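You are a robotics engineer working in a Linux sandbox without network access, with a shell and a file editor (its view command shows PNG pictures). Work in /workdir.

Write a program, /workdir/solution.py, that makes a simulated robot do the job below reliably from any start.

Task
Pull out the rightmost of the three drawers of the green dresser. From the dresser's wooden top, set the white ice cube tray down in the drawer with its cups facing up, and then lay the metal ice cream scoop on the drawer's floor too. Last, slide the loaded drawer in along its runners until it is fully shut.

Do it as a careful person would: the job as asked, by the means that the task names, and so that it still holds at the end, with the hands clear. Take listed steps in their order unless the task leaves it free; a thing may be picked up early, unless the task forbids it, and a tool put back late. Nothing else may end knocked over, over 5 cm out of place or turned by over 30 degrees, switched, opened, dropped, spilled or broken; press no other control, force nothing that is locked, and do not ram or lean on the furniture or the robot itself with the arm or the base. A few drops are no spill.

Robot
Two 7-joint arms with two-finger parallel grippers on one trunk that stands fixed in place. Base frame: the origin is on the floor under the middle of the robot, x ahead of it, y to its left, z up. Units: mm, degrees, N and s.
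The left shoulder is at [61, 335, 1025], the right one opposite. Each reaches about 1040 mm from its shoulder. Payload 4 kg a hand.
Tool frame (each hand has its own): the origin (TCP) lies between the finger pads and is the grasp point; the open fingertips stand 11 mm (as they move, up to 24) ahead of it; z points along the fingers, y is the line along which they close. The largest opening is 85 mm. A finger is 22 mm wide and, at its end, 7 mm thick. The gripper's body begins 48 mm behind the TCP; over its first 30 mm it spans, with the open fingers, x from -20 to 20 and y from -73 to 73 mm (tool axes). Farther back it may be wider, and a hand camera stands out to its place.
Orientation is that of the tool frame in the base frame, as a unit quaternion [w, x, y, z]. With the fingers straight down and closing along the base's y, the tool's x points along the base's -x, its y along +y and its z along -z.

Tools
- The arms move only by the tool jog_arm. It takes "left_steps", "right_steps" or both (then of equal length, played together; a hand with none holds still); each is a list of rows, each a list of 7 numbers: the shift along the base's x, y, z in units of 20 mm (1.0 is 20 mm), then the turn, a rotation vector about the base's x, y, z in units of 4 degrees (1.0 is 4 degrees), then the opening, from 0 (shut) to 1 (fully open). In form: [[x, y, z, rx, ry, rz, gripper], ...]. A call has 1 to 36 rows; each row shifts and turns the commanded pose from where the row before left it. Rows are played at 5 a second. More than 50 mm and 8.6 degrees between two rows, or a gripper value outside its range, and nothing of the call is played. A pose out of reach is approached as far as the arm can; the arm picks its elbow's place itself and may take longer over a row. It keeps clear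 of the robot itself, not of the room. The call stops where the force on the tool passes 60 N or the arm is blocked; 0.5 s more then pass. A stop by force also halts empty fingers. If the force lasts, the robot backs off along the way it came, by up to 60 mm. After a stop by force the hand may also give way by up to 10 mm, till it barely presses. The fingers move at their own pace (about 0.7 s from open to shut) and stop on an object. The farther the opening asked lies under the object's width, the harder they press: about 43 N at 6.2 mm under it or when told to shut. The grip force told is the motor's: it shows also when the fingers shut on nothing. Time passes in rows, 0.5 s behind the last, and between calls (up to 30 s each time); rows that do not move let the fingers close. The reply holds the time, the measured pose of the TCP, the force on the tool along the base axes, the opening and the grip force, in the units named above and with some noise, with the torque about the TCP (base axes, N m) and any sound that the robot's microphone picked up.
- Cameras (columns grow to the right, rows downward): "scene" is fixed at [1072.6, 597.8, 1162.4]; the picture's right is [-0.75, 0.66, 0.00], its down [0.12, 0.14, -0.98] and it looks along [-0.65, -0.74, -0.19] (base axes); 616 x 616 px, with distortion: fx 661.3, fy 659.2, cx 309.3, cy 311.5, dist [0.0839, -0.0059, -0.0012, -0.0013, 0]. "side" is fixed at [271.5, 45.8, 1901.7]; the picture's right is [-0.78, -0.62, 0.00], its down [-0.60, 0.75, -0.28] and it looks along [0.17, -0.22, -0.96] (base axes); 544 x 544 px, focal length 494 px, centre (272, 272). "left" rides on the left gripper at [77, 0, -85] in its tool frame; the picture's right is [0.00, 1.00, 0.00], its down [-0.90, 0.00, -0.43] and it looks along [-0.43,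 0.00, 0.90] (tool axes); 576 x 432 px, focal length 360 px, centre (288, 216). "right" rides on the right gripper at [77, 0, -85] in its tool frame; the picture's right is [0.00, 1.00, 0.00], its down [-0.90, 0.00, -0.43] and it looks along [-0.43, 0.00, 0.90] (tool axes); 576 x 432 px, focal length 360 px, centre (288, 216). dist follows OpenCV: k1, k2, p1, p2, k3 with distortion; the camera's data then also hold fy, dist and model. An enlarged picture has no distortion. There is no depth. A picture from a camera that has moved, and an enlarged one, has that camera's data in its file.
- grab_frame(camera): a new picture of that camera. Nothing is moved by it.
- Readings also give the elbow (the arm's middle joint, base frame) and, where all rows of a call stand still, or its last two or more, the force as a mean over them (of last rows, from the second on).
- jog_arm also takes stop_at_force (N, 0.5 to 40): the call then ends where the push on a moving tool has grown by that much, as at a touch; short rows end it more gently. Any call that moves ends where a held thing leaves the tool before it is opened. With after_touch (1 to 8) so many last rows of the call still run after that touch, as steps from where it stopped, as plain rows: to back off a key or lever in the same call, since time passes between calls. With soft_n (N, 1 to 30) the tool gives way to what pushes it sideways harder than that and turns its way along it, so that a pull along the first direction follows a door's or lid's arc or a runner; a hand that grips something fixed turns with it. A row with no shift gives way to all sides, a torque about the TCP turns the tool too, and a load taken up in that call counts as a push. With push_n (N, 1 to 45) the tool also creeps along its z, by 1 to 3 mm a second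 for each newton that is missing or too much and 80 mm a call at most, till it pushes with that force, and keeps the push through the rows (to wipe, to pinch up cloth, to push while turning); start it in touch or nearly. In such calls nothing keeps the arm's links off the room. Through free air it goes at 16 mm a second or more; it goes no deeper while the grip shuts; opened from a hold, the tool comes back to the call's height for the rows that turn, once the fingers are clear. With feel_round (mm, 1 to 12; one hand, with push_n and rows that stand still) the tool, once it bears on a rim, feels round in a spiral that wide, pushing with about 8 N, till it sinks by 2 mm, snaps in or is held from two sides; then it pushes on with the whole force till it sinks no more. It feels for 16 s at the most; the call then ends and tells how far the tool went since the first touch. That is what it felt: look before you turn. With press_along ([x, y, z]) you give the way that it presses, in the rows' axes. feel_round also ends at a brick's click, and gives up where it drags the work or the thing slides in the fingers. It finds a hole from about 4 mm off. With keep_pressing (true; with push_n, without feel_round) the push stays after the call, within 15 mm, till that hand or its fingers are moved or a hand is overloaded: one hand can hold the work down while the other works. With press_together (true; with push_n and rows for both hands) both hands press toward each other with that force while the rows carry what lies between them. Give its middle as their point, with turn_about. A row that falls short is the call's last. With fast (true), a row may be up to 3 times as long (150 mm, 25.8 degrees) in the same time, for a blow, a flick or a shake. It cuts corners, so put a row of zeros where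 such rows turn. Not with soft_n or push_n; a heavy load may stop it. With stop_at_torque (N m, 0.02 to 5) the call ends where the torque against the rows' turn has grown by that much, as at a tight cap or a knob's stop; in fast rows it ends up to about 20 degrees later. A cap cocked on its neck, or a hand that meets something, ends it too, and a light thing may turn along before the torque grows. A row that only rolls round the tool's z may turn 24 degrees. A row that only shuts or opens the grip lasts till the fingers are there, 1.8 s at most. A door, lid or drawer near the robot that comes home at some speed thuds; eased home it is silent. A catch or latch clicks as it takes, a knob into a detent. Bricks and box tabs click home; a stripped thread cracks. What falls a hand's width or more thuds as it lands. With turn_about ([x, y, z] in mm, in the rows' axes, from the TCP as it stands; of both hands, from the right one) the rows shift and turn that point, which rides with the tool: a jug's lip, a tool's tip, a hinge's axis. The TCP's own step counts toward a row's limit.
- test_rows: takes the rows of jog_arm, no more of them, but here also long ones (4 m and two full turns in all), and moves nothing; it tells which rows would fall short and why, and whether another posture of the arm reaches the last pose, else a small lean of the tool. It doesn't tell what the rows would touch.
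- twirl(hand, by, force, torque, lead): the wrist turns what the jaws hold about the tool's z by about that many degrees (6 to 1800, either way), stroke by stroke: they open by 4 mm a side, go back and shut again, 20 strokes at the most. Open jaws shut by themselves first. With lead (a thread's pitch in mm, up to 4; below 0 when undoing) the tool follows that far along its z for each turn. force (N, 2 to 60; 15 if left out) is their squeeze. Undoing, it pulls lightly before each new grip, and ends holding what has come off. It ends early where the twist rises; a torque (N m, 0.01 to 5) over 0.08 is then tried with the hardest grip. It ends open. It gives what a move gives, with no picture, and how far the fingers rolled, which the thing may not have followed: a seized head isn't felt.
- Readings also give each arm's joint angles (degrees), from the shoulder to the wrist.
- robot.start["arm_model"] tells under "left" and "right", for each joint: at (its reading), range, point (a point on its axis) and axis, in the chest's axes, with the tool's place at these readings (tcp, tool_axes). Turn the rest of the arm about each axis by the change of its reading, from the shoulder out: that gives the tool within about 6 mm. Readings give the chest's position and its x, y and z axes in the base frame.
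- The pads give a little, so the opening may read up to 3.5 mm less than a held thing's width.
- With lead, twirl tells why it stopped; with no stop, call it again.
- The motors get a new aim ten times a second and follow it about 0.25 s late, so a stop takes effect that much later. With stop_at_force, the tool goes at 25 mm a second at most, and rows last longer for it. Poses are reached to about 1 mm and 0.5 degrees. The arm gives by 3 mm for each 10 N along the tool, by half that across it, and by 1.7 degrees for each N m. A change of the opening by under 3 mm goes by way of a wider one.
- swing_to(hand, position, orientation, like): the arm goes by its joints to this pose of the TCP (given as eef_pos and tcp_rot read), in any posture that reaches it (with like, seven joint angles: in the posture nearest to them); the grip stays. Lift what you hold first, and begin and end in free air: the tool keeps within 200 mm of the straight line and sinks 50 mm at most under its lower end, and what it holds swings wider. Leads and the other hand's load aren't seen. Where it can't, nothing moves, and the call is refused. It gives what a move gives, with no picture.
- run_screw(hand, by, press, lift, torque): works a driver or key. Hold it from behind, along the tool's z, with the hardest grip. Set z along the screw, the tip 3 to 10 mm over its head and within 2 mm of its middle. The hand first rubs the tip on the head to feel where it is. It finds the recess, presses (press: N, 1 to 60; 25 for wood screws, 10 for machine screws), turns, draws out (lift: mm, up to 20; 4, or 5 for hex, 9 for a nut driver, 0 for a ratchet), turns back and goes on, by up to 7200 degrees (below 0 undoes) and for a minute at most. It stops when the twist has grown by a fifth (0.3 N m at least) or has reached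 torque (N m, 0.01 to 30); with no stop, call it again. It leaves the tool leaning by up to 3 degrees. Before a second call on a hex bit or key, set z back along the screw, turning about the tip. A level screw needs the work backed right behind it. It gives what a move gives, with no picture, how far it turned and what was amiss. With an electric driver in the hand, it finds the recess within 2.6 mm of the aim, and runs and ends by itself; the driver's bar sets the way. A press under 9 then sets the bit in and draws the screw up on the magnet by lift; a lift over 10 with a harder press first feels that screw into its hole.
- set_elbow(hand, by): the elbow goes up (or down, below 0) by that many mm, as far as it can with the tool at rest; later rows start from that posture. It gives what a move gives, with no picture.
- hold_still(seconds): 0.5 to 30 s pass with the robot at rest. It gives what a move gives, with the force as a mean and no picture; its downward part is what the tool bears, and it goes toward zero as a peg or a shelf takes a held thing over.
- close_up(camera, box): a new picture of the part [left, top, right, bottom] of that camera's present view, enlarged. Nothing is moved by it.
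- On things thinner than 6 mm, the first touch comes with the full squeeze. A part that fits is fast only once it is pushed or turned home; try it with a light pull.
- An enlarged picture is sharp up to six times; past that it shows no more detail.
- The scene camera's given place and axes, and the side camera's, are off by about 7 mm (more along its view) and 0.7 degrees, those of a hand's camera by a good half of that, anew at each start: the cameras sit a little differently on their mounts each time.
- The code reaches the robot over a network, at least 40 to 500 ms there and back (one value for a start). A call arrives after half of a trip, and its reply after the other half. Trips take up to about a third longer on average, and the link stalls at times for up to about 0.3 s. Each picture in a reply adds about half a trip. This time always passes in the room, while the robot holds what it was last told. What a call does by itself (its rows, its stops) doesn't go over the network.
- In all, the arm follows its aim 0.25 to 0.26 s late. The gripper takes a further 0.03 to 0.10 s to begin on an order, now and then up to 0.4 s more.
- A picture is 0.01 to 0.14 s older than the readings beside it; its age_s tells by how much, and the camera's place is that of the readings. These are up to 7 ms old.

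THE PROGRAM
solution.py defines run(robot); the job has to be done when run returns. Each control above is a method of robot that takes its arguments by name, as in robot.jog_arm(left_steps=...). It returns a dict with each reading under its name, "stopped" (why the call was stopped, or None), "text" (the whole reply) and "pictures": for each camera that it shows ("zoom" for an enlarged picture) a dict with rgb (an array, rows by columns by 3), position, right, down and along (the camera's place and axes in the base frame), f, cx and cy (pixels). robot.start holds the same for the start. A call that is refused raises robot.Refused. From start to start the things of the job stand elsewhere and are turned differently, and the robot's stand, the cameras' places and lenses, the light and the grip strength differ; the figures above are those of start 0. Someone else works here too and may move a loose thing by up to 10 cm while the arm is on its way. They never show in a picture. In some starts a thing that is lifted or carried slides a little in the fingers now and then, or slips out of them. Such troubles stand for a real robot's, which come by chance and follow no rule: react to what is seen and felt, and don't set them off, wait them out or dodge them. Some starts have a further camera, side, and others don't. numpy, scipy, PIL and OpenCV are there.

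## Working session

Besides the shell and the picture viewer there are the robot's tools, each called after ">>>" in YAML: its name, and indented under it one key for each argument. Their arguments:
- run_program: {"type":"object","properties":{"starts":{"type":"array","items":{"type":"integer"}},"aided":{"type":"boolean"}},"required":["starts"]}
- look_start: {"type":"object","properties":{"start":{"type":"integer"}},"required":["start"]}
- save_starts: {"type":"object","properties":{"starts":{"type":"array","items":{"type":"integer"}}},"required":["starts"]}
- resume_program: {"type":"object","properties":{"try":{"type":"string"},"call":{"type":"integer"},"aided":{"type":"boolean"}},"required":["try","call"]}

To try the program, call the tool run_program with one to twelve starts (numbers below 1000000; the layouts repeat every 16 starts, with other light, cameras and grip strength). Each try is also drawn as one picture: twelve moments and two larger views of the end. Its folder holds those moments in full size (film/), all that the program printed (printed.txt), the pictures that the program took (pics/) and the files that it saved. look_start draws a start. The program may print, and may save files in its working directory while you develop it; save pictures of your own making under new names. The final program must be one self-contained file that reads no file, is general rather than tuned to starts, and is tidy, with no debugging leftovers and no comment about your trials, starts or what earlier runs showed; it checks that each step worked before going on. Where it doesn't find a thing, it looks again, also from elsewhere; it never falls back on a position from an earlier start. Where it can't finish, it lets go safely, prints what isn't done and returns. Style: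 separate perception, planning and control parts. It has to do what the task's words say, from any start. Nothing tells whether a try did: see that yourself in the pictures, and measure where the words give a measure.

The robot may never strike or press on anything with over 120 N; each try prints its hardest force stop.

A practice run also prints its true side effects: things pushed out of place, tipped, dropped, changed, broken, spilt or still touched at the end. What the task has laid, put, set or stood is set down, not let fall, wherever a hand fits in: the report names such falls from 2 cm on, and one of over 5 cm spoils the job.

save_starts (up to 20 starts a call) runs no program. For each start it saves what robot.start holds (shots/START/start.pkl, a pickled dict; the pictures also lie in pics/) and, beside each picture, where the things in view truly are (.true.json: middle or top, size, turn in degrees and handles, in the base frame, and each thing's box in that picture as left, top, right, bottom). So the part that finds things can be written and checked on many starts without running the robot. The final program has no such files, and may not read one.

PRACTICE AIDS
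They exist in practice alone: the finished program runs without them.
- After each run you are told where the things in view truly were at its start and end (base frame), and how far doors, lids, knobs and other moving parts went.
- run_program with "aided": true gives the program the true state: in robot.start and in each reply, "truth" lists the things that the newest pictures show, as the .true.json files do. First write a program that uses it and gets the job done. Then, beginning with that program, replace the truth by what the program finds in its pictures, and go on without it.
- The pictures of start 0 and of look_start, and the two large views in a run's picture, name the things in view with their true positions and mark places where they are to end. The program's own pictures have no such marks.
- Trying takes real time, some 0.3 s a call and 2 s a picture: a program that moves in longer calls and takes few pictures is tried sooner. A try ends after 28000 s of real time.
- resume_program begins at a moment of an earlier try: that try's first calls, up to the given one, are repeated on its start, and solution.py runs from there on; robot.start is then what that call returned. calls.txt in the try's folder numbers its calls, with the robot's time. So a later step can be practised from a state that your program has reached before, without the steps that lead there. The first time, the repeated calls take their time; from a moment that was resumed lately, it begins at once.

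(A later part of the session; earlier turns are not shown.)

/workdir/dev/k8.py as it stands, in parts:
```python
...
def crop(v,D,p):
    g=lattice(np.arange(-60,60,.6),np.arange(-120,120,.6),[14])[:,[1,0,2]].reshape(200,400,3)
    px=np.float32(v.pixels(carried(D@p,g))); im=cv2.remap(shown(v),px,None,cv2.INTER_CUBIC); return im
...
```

View /workdir/runs/029_start402/film.png

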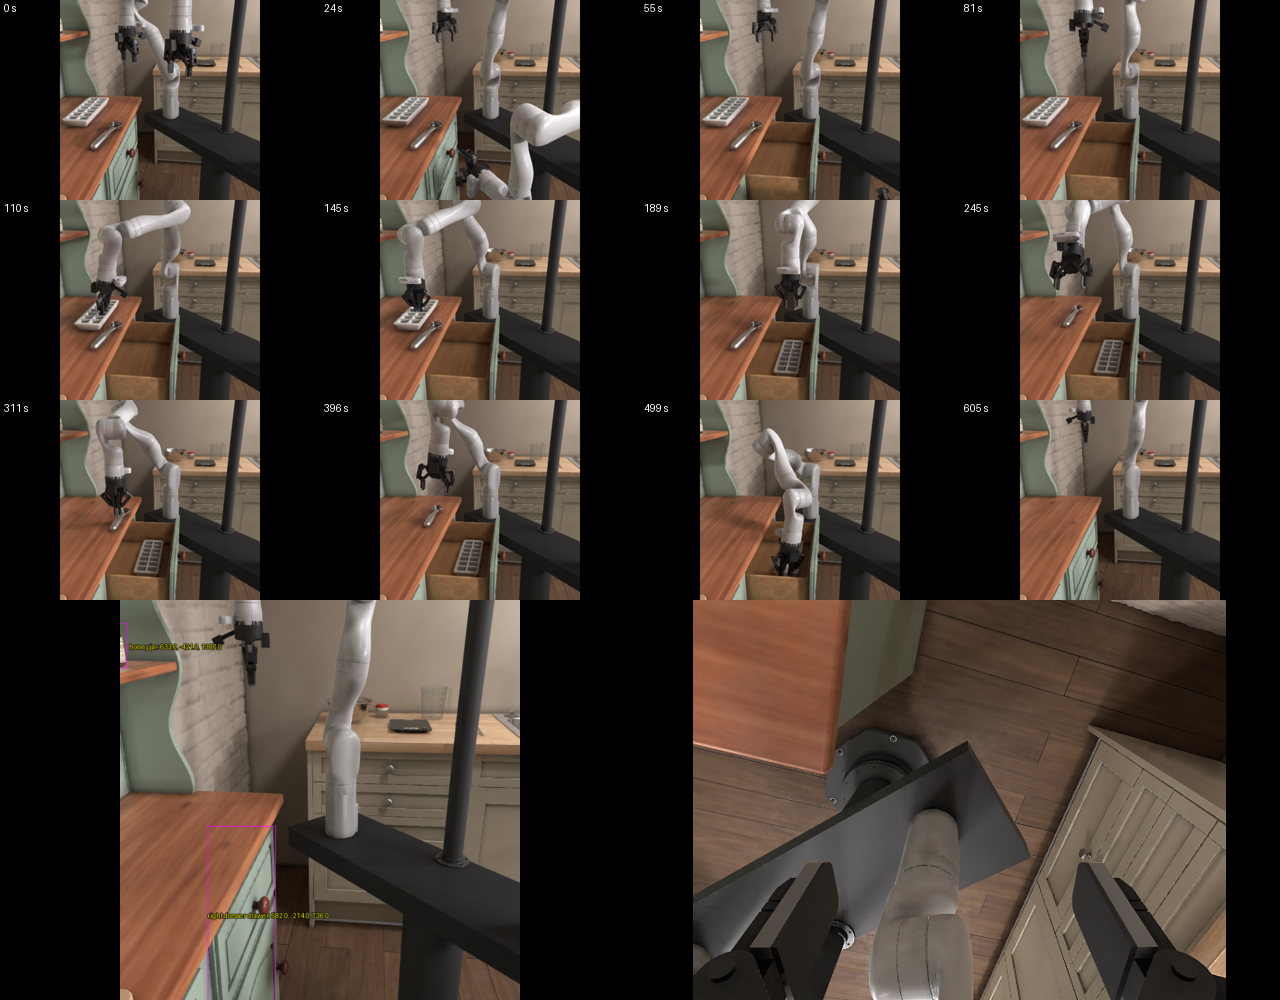

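View /workdir/runs/029_start411/film.png

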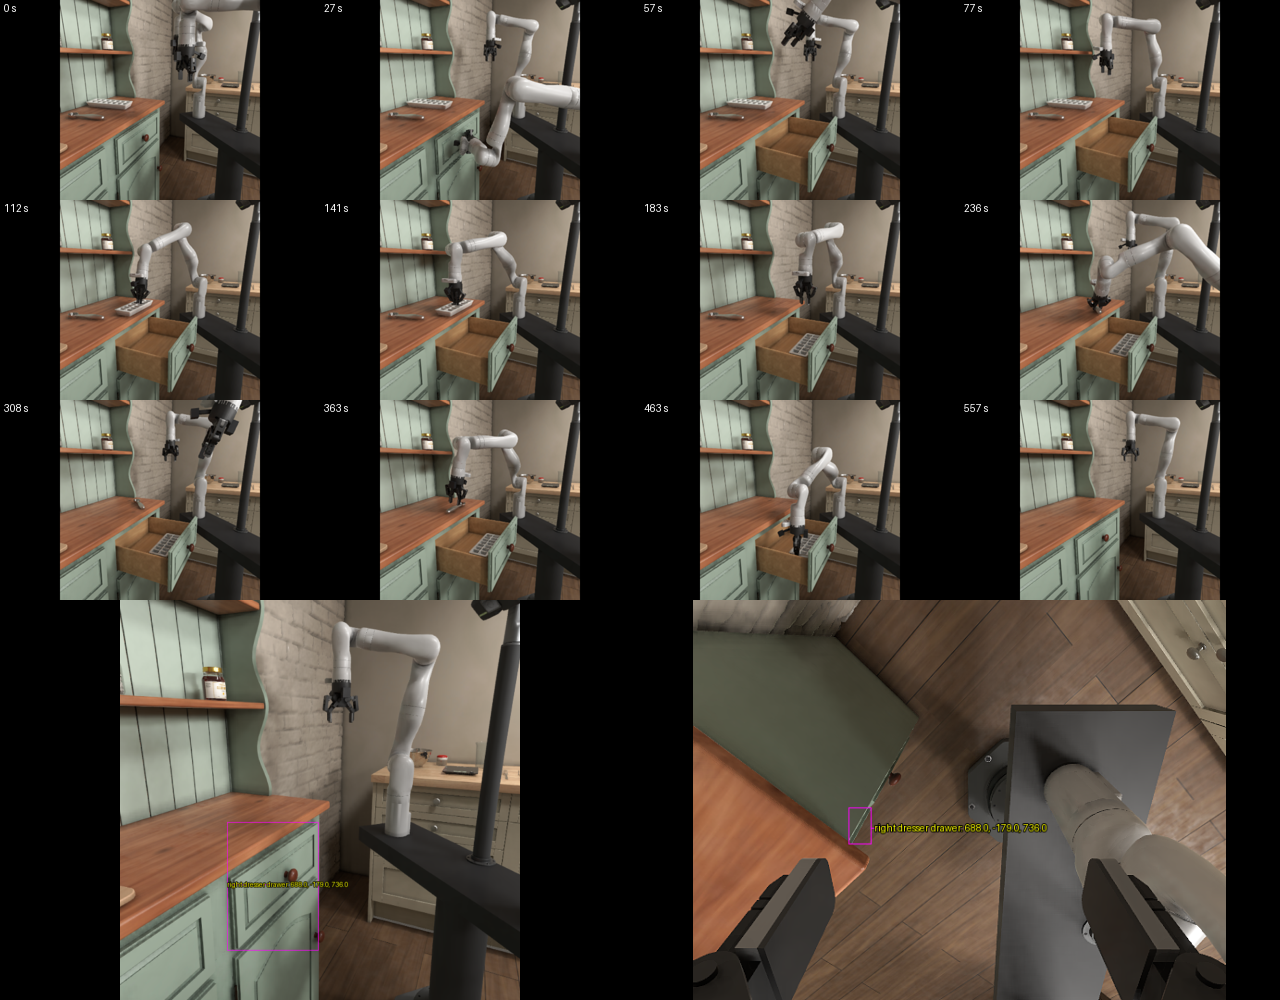

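>>> run_program:
  starts: [412,413,414,415,416,417,418,419,420,421,422,423]

```text
start 412: the program ran to its end; ended at 391 s after 139 calls; force stops 0; side effects: none; picture: runs/030_start412/film.png
truly, at the start (base frame, mm): right dresser drawer middle [617.0, -250.0, 736.0], slid to 0.0 (shut 0.0, open 280.0); ice cube tray middle [745.0, -377.0, 936.0], turned 40.0 degrees; ice cream scoop middle [708.0, -47.0, 933.0], turned 100.0 degrees; honey jar middle [668.0, -456.0, 1307.0], turned -135.0 degrees
truly, at the end (base frame, mm): right dresser drawer middle [617.0, -250.0, 736.0], slid to 0.0 (shut 0.0, open 280.0); ice cube tray middle [589.0, -298.0, 704.0], turned 45.0 degrees; ice cream scoop middle [750.0, -182.0, 701.0], turned 135.0 degrees; honey jar middle [668.0, -456.0, 1307.0], turned -135.0 degrees; lid middle [668.0, -456.0, 1351.0], turned -135.0 degrees
truly, parts that move: right dresser drawer slides from 0 (shut) to 280 (open) mm: 0 at the start, 0 to 265.1 on the way, 0 at the end; right dresser door turns from 0 (shut) to 100 (open) degrees: 0 at the start, 0 to 0 on the way, 0 at the end; middle dresser drawer slides from 0 (shut) to 280 (open) mm: 0 at the start, 0 to 0 on the way, 0 at the end
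Trouble: the ice cream scoop is not where it was
The job is done.

start 413: the program ran to its end; ended at 361 s after 147 calls; force stops 0; side effects: none; picture: runs/030_start413/film.png
truly, at the start (base frame, mm): right dresser drawer middle [653.0, -214.0, 736.0], slid to 0.0 (shut 0.0, open 280.0); ice cube tray middle [674.0, -325.0, 936.0], turned 122.0 degrees; ice cream scoop middle [863.0, 93.0, 933.0], turned 151.0 degrees; honey jar middle [704.0, -421.0, 1307.0], turned -135.0 degrees
truly, at the end (base frame, mm): right dresser drawer middle [653.0, -214.0, 736.0], slid to 0.0 (shut 0.0, open 280.0); ice cube tray middle [625.0, -264.0, 704.0], turned 45.0 degrees; ice cream scoop middle [800.0, -197.0, 701.0], turned 135.0 degrees
truly, parts that move: right dresser drawer slides from 0 (shut) to 280 (open) mm: 0 at the start, 0 to 267.9 on the way, 0 at the end; right dresser door turns from 0 (shut) to 100 (open) degrees: 0 at the start, 0 to 0 on the way, 0 at the end; sugar jar lid turns from 0 (shut) to 115 (open) degrees: -0 at the start, -0 to -0 on the way, -0 at the end; middle dresser drawer slides from 0 (shut) to 280 (open) mm: 0 at the start, 0 to 0 on the way, 0 at the end
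Trouble: the ice cube tray slipped out of the fingers
The job is done.

start 414: the program ran to its end; ended at 445 s after 165 calls; force stops 0; side effects: none; picture: runs/030_start414/film.png
truly, at the start (base frame, mm): right dresser drawer middle [688.0, -250.0, 736.0], slid to 0.0 (shut 0.0, open 280.0); ice cube tray middle [663.0, -341.0, 936.0], turned -116.0 degrees; ice cream scoop middle [816.0, -198.0, 933.0], turned 144.0 degrees; honey jar middle [739.0, -456.0, 1307.0], turned -135.0 degrees
truly, at the end (base frame, mm): right dresser drawer middle [688.0, -250.0, 736.0], slid to 0.0 (shut 0.0, open 280.0); ice cube tray middle [657.0, -301.0, 704.0], turned -135.0 degrees; ice cream scoop middle [833.0, -232.0, 701.0], turned 135.0 degrees
truly, parts that move: right dresser drawer slides from 0 (shut) to 280 (open) mm: 0 at the start, 0 to 266.9 on the way, 0 at the end; right dresser door turns from 0 (shut) to 100 (open) degrees: 0 at the start, 0 to 0 on the way, 0 at the end; middle dresser drawer slides from 0 (shut) to 280 (open) mm: 0 at the start, 0 to 0 on the way, 0 at the end
Trouble: the ice cube tray is not where it was
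The job is done.

start 415: the program ran to its end; ended at 425 s after 163 calls; force stops 0; side effects: none; picture: runs/030_start415/film.png
truly, at the start (base frame, mm): right dresser drawer middle [688.0, -179.0, 736.0], slid to 0.0 (shut 0.0, open 280.0); ice cube tray middle [720.0, -348.0, 936.0], turned 56.0 degrees; ice cream scoop middle [678.0, -117.0, 933.0], turned -177.0 degrees; honey jar middle [739.0, -385.0, 1307.0], turned -135.0 degrees; lid middle [739.0, -385.0, 1351.0], turned -135.0 degrees
truly, at the end (base frame, mm): right dresser drawer middle [688.0, -179.0, 736.0], slid to 0.0 (shut 0.0, open 280.0); ice cube tray middle [679.0, -251.0, 704.0], turned 45.0 degrees; ice cream scoop middle [814.0, -110.0, 701.0], turned -44.0 degrees
truly, parts that move: right dresser drawer slides from 0 (shut) to 280 (open) mm: 0 at the start, 0 to 266.6 on the way, 0 at the end; right dresser door turns from 0 (shut) to 100 (open) degrees: 0 at the start, 0 to 0 on the way, 0 at the end; sugar jar lid turns from 0 (shut) to 115 (open) degrees: -0 at the start, -0 to -0 on the way, -0 at the end
Trouble: the ice cube tray is not where it was
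Trouble: the ice cube tray slipped out of the fingers
The job is done.

start 416: the program ran to its end; ended at 359 s after 127 calls; force stops 0; side effects: none; picture: runs/030_start416/film.png
truly, at the start (base frame, mm): right dresser drawer middle [653.0, -285.0, 736.0], slid to 0.0 (shut 0.0, open 280.0); ice cube tray middle [565.0, -425.0, 936.0], turned 133.0 degrees; ice cream scoop middle [721.0, -211.0, 933.0], turned 75.0 degrees; honey jar middle [704.0, -491.0, 1307.0], turned -135.0 degrees; lid middle [704.0, -491.0, 1351.0], turned -135.0 degrees
truly, at the end (base frame, mm): right dresser drawer middle [653.0, -285.0, 736.0], slid to 0.0 (shut 0.0, open 280.0); ice cube tray middle [625.0, -335.0, 704.0], turned 45.0 degrees; ice cream scoop middle [764.0, -198.0, 701.0], turned 135.0 degrees
truly, parts that move: right dresser drawer slides from 0 (shut) to 280 (open) mm: 0 at the start, 0 to 268.2 on the way, 0 at the end; right dresser door turns from 0 (shut) to 100 (open) degrees: 0 at the start, 0 to 0 on the way, 0 at the end
Trouble: the ice cream scoop is not where it was
The job is done.

start 417: the program ran to its end; ended at 433 s after 194 calls; force stops 0; side effects: none; picture: runs/030_start417/film.png
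truly, at the start (base frame, mm): right dresser drawer middle [617.0, -179.0, 736.0], slid to 0.0 (shut 0.0, open 280.0); ice cube tray middle [659.0, -284.0, 936.0], turned -139.0 degrees; ice cream scoop middle [713.0, -11.0, 933.0], turned -174.0 degrees; honey jar middle [668.0, -385.0, 1307.0], turned -135.0 degrees; lid middle [668.0, -385.0, 1351.0], turned -135.0 degrees
truly, at the end (base frame, mm): right dresser drawer middle [617.0, -179.0, 736.0], slid to 0.0 (shut 0.0, open 280.0); ice cube tray middle [610.0, -248.0, 704.0], turned -135.0 degrees; ice cream scoop middle [721.0, -86.0, 701.0], turned -47.0 degrees; honey jar middle [668.0, -385.0, 1307.0], turned -135.0 degrees
truly, parts that move: right dresser drawer slides from 0 (shut) to 280 (open) mm: 0 at the start, 0 to 268 on the way, 0 at the end; right dresser door turns from 0 (shut) to 100 (open) degrees: 0 at the start, 0 to 0 on the way, 0 at the end; middle dresser drawer slides from 0 (shut) to 280 (open) mm: 0 at the start, 0 to 0 on the way, 0 at the end
Trouble: the ice cube tray is not where it was
Trouble: the ice cream scoop slipped out of the fingers
Trouble: the ice cream scoop slipped out of the fingers
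The job is done.

start 418: the program ran to its end; ended at 379 s after 140 calls; force stops 0; side effects: none; picture: runs/030_start418/film.png
truly, at the start (base frame, mm): right dresser drawer middle [582.0, -214.0, 736.0], slid to 0.0 (shut 0.0, open 280.0); ice cube tray middle [583.0, -281.0, 936.0], turned 44.0 degrees; ice cream scoop middle [617.0, -40.0, 933.0], turned -146.0 degrees; honey jar middle [633.0, -421.0, 1307.0], turned -135.0 degrees; lid middle [633.0, -421.0, 1351.0], turned -135.0 degrees
truly, at the end (base frame, mm): right dresser drawer middle [582.0, -214.0, 736.0], slid to 0.0 (shut 0.0, open 280.0); ice cube tray middle [544.0, -256.0, 704.0], turned 45.0 degrees; ice cream scoop middle [690.0, -122.0, 701.0], turned -45.0 degrees; honey jar middle [633.0, -421.0, 1307.0], turned -135.0 degrees; lid middle [633.0, -421.0, 1351.0], turned -135.0 degrees
truly, parts that move: right dresser drawer slides from 0 (shut) to 280 (open) mm: 0 at the start, 0 to 221.5 on the way, 0 at the end; right dresser door turns from 0 (shut) to 100 (open) degrees: 0 at the start, 0 to 0 on the way, 0 at the end; middle dresser drawer slides from 0 (shut) to 280 (open) mm: 0 at the start, 0 to 0 on the way, 0 at the end
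The job is done.

start 419: the program ran to its end; ended at 307 s after 117 calls; force stops 0; side effects: none; picture: runs/030_start419/film.png
truly, at the start (base frame, mm): right dresser drawer middle [653.0, -144.0, 736.0], slid to 0.0 (shut 0.0, open 280.0); ice cube tray middle [709.0, -148.0, 936.0], turned 155.0 degrees; ice cream scoop middle [829.0, 154.0, 933.0], turned 35.0 degrees; honey jar middle [704.0, -350.0, 1307.0], turned -135.0 degrees; lid middle [704.0, -350.0, 1351.0], turned -135.0 degrees
truly, at the end (base frame, mm): right dresser drawer middle [653.0, -144.0, 736.0], slid to 0.0 (shut 0.0, open 280.0); ice cube tray middle [625.0, -195.0, 704.0], turned -135.0 degrees; ice cream scoop middle [764.0, -54.0, 701.0], turned 135.0 degrees
truly, parts that move: right dresser drawer slides from 0 (shut) to 280 (open) mm: 0 at the start, 0 to 267 on the way, 0 at the end; right dresser door turns from 0 (shut) to 100 (open) degrees: 0 at the start, 0 to 0 on the way, 0 at the end; sugar jar lid turns from 0 (shut) to 115 (open) degrees: -0 at the start, -0 to -0 on the way, -0 at the end; sugar jar clip turns from 0 (shut) to 80 (open) degrees: -0 at the start, -0 to -0 on the way, -0 at the end; middle dresser drawer slides from 0 (shut) to 280 (open) mm: 0 at the start, 0 to 0 on the way, 0 at the end
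The job is done.

start 420: the program ran to its end; ended at 392 s after 140 calls; force stops 0; side effects: none; picture: runs/030_start420/film.png
truly, at the start (base frame, mm): right dresser drawer middle [582.0, -214.0, 736.0], slid to 0.0 (shut 0.0, open 280.0); ice cube tray middle [533.0, -333.0, 936.0], turned -134.0 degrees; ice cream scoop middle [742.0, -150.0, 933.0], turned 85.0 degrees; honey jar middle [633.0, -421.0, 1307.0], turned -135.0 degrees; lid middle [633.0, -421.0, 1351.0], turned -135.0 degrees
truly, at the end (base frame, mm): right dresser drawer middle [582.0, -214.0, 736.0], slid to 0.0 (shut 0.0, open 280.0); ice cube tray middle [547.0, -255.0, 704.0], turned -135.0 degrees; ice cream scoop middle [690.0, -125.0, 701.0], turned -45.0 degrees; honey jar middle [633.0, -421.0, 1307.0], turned -135.0 degrees; lid middle [633.0, -421.0, 1351.0], turned -135.0 degrees
truly, parts that move: right dresser drawer slides from 0 (shut) to 280 (open) mm: 0 at the start, 0 to 226 on the way, 0 at the end; right dresser door turns from 0 (shut) to 100 (open) degrees: 0 at the start, 0 to 0 on the way, 0 at the end; middle dresser drawer slides from 0 (shut) to 280 (open) mm: 0 at the start, 0 to 0 on the way, 0 at the end
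The job is done.

start 421: the program ran to its end; ended at 554 s after 215 calls; force stops 0; side effects: none; picture: runs/030_start421/film.png
truly, at the start (base frame, mm): right dresser drawer middle [617.0, -179.0, 736.0], slid to 0.0 (shut 0.0, open 280.0); ice cube tray middle [569.0, -251.0, 936.0], turned 161.0 degrees; ice cream scoop middle [773.0, -223.0, 933.0], turned -50.0 degrees; honey jar middle [668.0, -385.0, 1307.0], turned -135.0 degrees; lid middle [668.0, -385.0, 1351.0], turned -135.0 degrees
truly, at the end (base frame, mm): right dresser drawer middle [617.0, -179.0, 736.0], slid to 0.0 (shut 0.0, open 280.0); ice cube tray middle [591.0, -226.0, 704.0], turned -135.0 degrees; ice cream scoop middle [770.0, -156.0, 701.0], turned 135.0 degrees; honey jar middle [668.0, -385.0, 1307.0], turned -135.0 degrees
truly, parts that move: right dresser drawer slides from 0 (shut) to 280 (open) mm: 0 at the start, 0 to 268.8 on the way, 0 at the end; right dresser door turns from 0 (shut) to 100 (open) degrees: 0 at the start, 0 to 0 on the way, 0 at the end; middle dresser drawer slides from 0 (shut) to 280 (open) mm: 0 at the start, 0 to 0 on the way, 0 at the end
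Trouble: the ice cream scoop is not where it was
Trouble: the ice cream scoop slipped out of the fingers
The job is done.

start 422: the program ran to its end; ended at 355 s after 128 calls; force stops 0; side effects: none; picture: runs/030_start422/film.png
truly, at the start (base frame, mm): right dresser drawer middle [653.0, -214.0, 736.0], slid to 0.0 (shut 0.0, open 280.0); ice cube tray middle [658.0, -176.0, 936.0], turned -148.0 degrees; ice cream scoop middle [873.0, -242.0, 933.0], turned -11.0 degrees; honey jar middle [704.0, -421.0, 1307.0], turned -135.0 degrees; lid middle [704.0, -421.0, 1351.0], turned -135.0 degrees
truly, at the end (base frame, mm): right dresser drawer middle [653.0, -214.0, 736.0], slid to 0.0 (shut 0.0, open 280.0); ice cube tray middle [611.0, -219.0, 704.0], turned -135.0 degrees; ice cream scoop middle [817.0, -207.0, 701.0], turned -46.0 degrees
truly, parts that move: right dresser drawer slides from 0 (shut) to 280 (open) mm: 0 at the start, 0 to 268 on the way, 0 at the end; right dresser door turns from 0 (shut) to 100 (open) degrees: 0 at the start, 0 to 0 on the way, 0 at the end; sugar jar lid turns from 0 (shut) to 115 (open) degrees: -0 at the start, -0 to -0 on the way, -0 at the end; middle dresser drawer slides from 0 (shut) to 280 (open) mm: 0 at the start, 0 to 0 on the way, 0 at the end
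The job is done.

start 423: the program ran to its end; ended at 407 s after 147 calls; force stops 0; side effects: none; picture: runs/030_start423/film.png
truly, at the start (base frame, mm): right dresser drawer middle [617.0, -250.0, 736.0], slid to 0.0 (shut 0.0, open 280.0); ice cube tray middle [543.0, -352.0, 936.0], turned 62.0 degrees; ice cream scoop middle [774.0, -142.0, 933.0], turned 96.0 degrees; honey jar middle [668.0, -456.0, 1307.0], turned -135.0 degrees; lid middle [668.0, -456.0, 1351.0], turned -135.0 degrees
truly, at the end (base frame, mm): right dresser drawer middle [617.0, -250.0, 736.0], slid to 0.0 (shut 0.0, open 280.0); ice cube tray middle [590.0, -296.0, 704.0], turned 45.0 degrees; ice cream scoop middle [725.0, -160.0, 701.0], turned 136.0 degrees; honey jar middle [668.0, -456.0, 1307.0], turned -135.0 degrees; lid middle [668.0, -456.0, 1351.0], turned -135.0 degrees
truly, parts that move: right dresser drawer slides from 0 (shut) to 280 (open) mm: 0 at the start, 0 to 269.3 on the way, 0 at the end; right dresser door turns from 0 (shut) to 100 (open) degrees: 0 at the start, 0 to 0 on the way, 0 at the end; middle dresser drawer slides from 0 (shut) to 280 (open) mm: 0 at the start, 0 to 0 on the way, 0 at the end
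Trouble: the ice cream scoop slipped out of the fingers
The job is done.
```

```bash
cd /workdir && cmp solution.py runs/030_start423/solution.py && echo same && for k in "slipped" "tray slipped" "scoop slipped" "not where it was" "held up" "missed" "Not done" "job is done"; do echo "$k: $(cat runs/029_*/printed.txt runs/030_*/printed.txt | grep -c "$k") in $(grep -l "$k" runs/029_*/printed.txt runs/030_*/printed.txt | wc -l) tries"; done; ls runs/030_start412 runs/030_start412/film | tr '\n' ' '
python3 - <<'EOF'
import glob, numpy as np
from PIL import Image, ImageDraw
for tag in ('029', '030'):
    rows = []
    for d in sorted(glob.glob(f'/workdir/runs/{tag}_*')):
        im = Image.open(d + '/film.png').convert('RGB'); tiles = []
        for k in (7, 8, 9):
            x, y = 320 * (k % 4) + 60, 200 * (k // 4)
            tiles.append(np.array(im.crop((x, y + 70, x + 160, y + 200)).resize((256, 208), Image.LANCZOS)))
        t = Image.fromarray(np.hstack(tiles)); ImageDraw.Draw(t).text((4, 4), d[-3:], fill=(255, 255, 0)); rows.append(np.array(t))
    Image.fromarray(np.vstack([np.hstack(rows[i:i + 2]) for i in range(0, 12, 2)])).save(f'/workdir/dev/cups{tag}.png')
EOF
```

```text
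same
slipped: 13 in 9 tries
tray slipped: 3 in 3 tries
scoop slipped: 10 in 6 tries
not where it was: 10 in 10 tries
held up: 0 in 0 tries
missed: 0 in 0 tries
Not done: 0 in 0 tries
job is done: 24 in 24 tries
runs/030_start412: calls.txt film film.png pics printed.txt solution.py  runs/030_start412/film: 00_0s.png 01_17s.png 02_49s.png 03_68s.png 04_90s.png 05_123s.png 06_148s.png 07_197s.png 08_232s.png 09_276s.png 10_349s.png 11_391s.png 
```

View /workdir/dev/cups029.png

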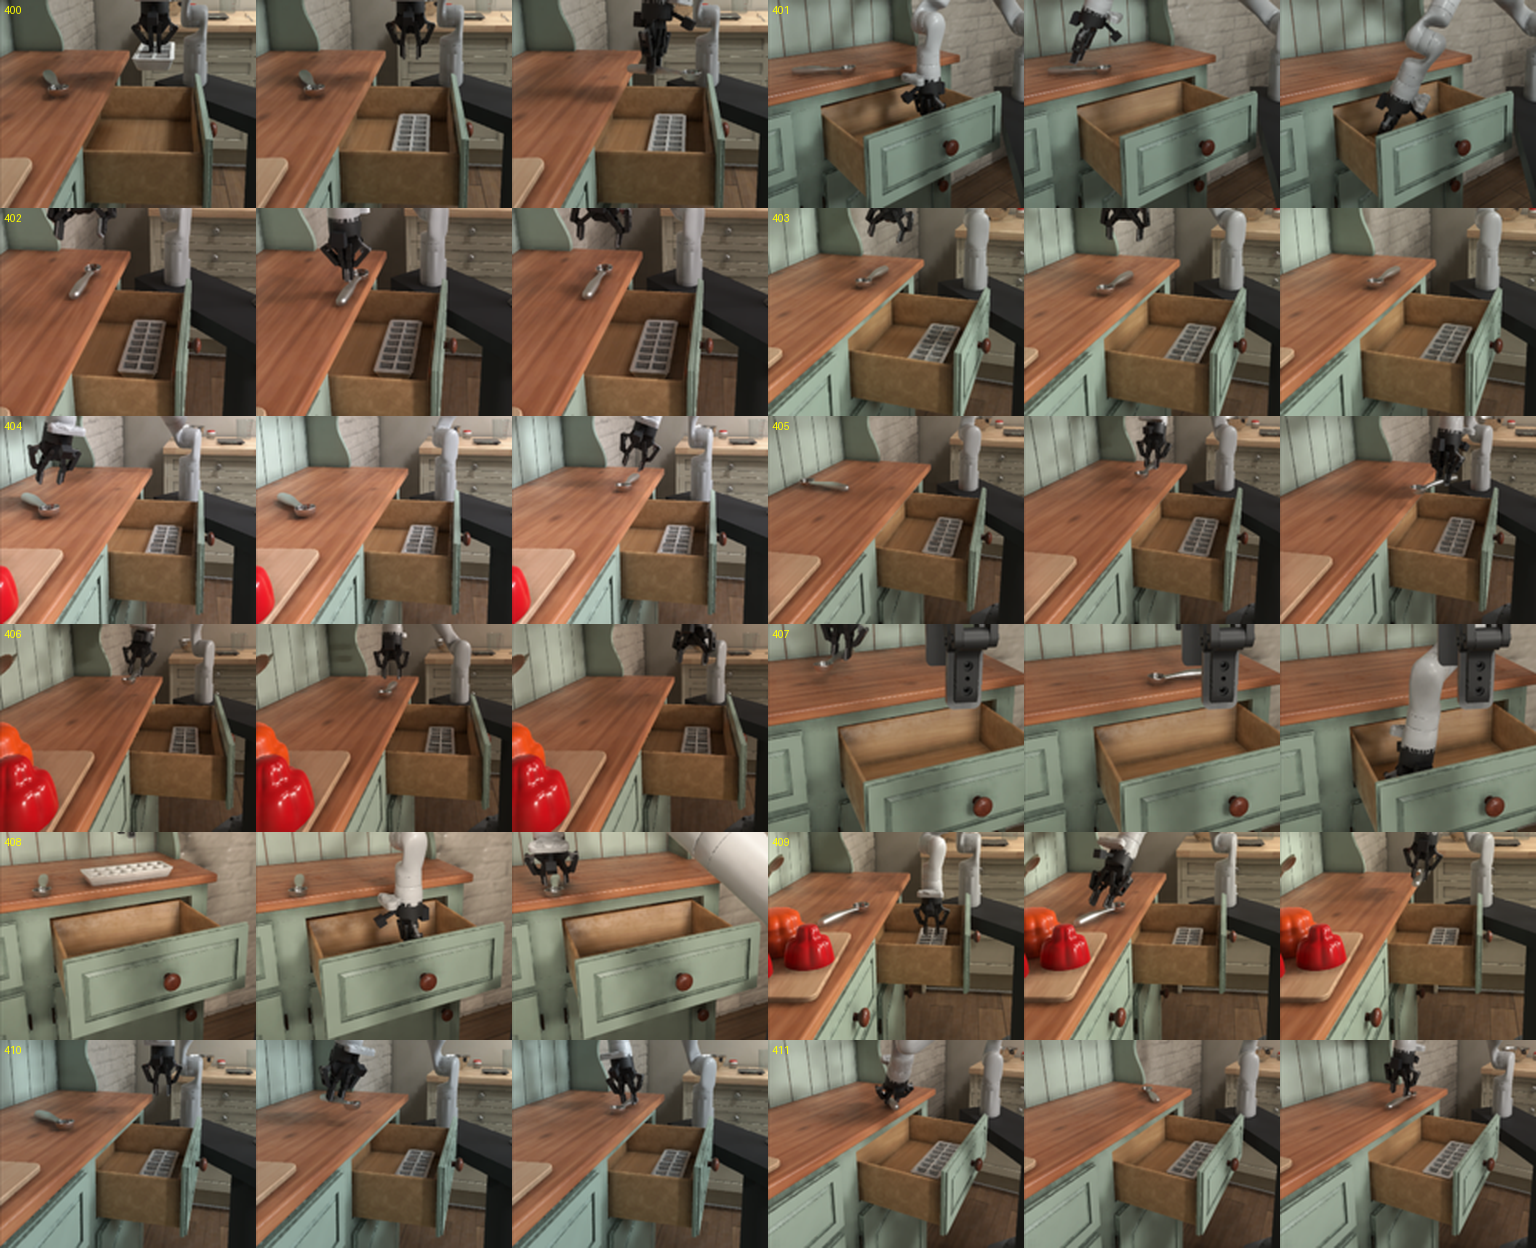

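View /workdir/dev/cups030.png

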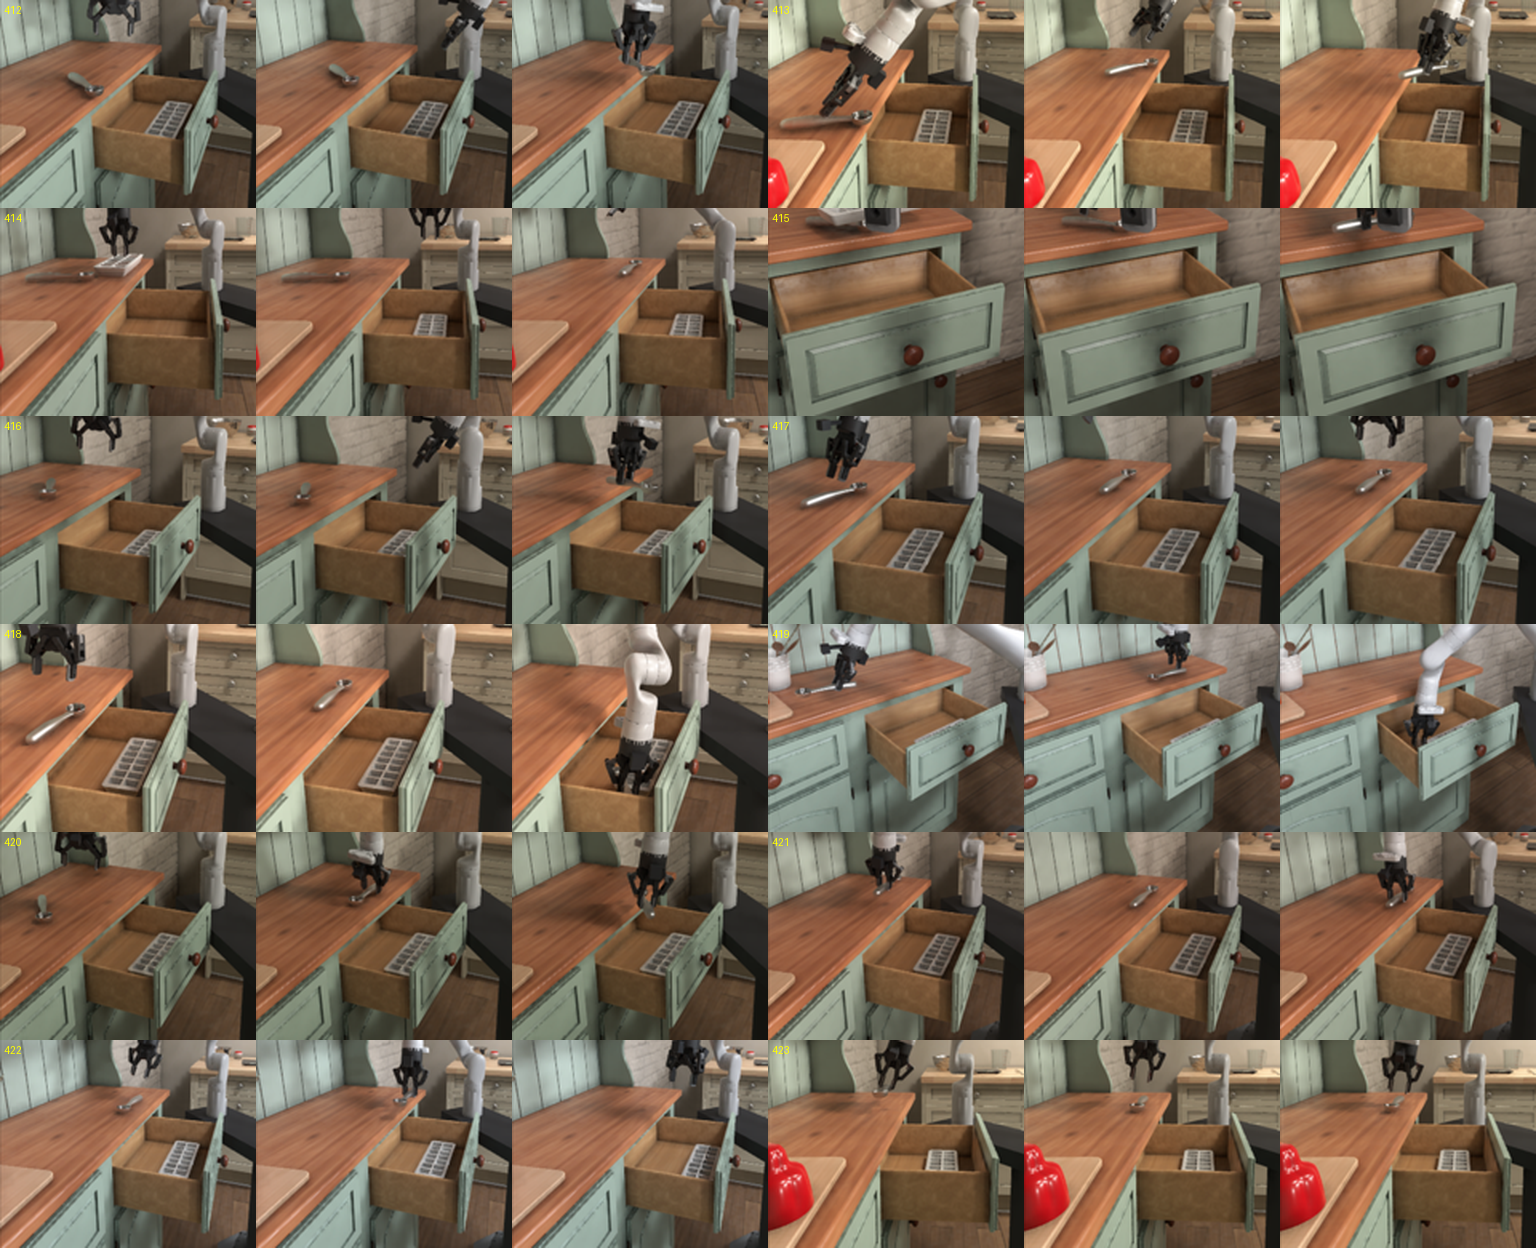

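```bash
cd /workdir && python3 - <<'EOF'
import glob, numpy as np
from PIL import Image, ImageDraw
rows = []
for n in (415, 419):
    fs = sorted(glob.glob(f'/workdir/runs/030_start{n}/pics/*.png'))[-5:-2]
    tiles = []
    for f in fs:
        t = Image.open(f).convert('RGB').resize((480, 360)); ImageDraw.Draw(t).text((4, 4), f'{n} ' + f.split('/')[-1], fill=(255, 255, 0)); tiles.append(np.array(t))
    rows.append(np.hstack(tiles))
Image.fromarray(np.vstack(rows)).save('/workdir/dev/o.png')
EOF
ls runs/029_start401 runs/029_start407 runs/029_start408 | tr '\n' ' '; grep -n -i -E "start [0-9]|trial|earlier run|debug|TODO" solution.py
```

```text
runs/029_start401: calls.txt film.png printed.txt solution.py  runs/029_start407: calls.txt film.png printed.txt solution.py  runs/029_start408: calls.txt film.png printed.txt solution.py 
```

View /workdir/dev/o.png

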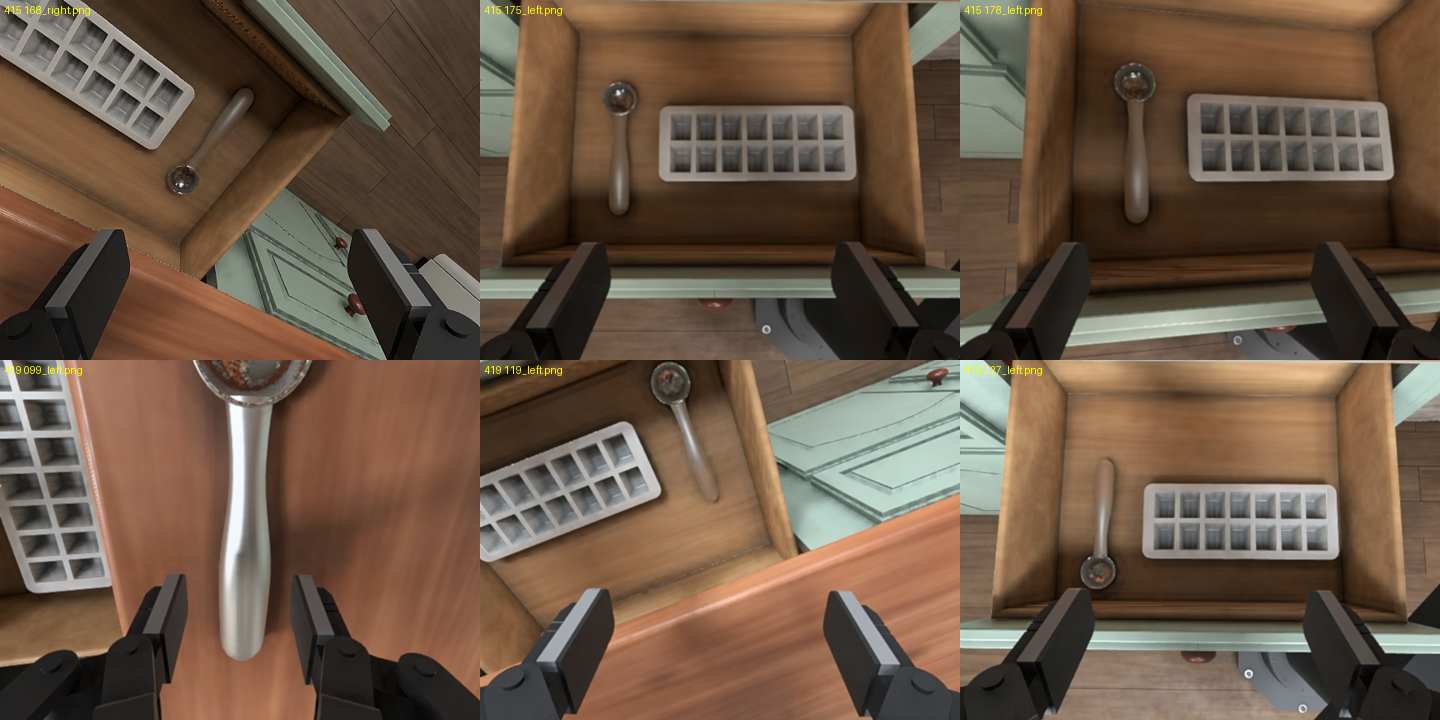

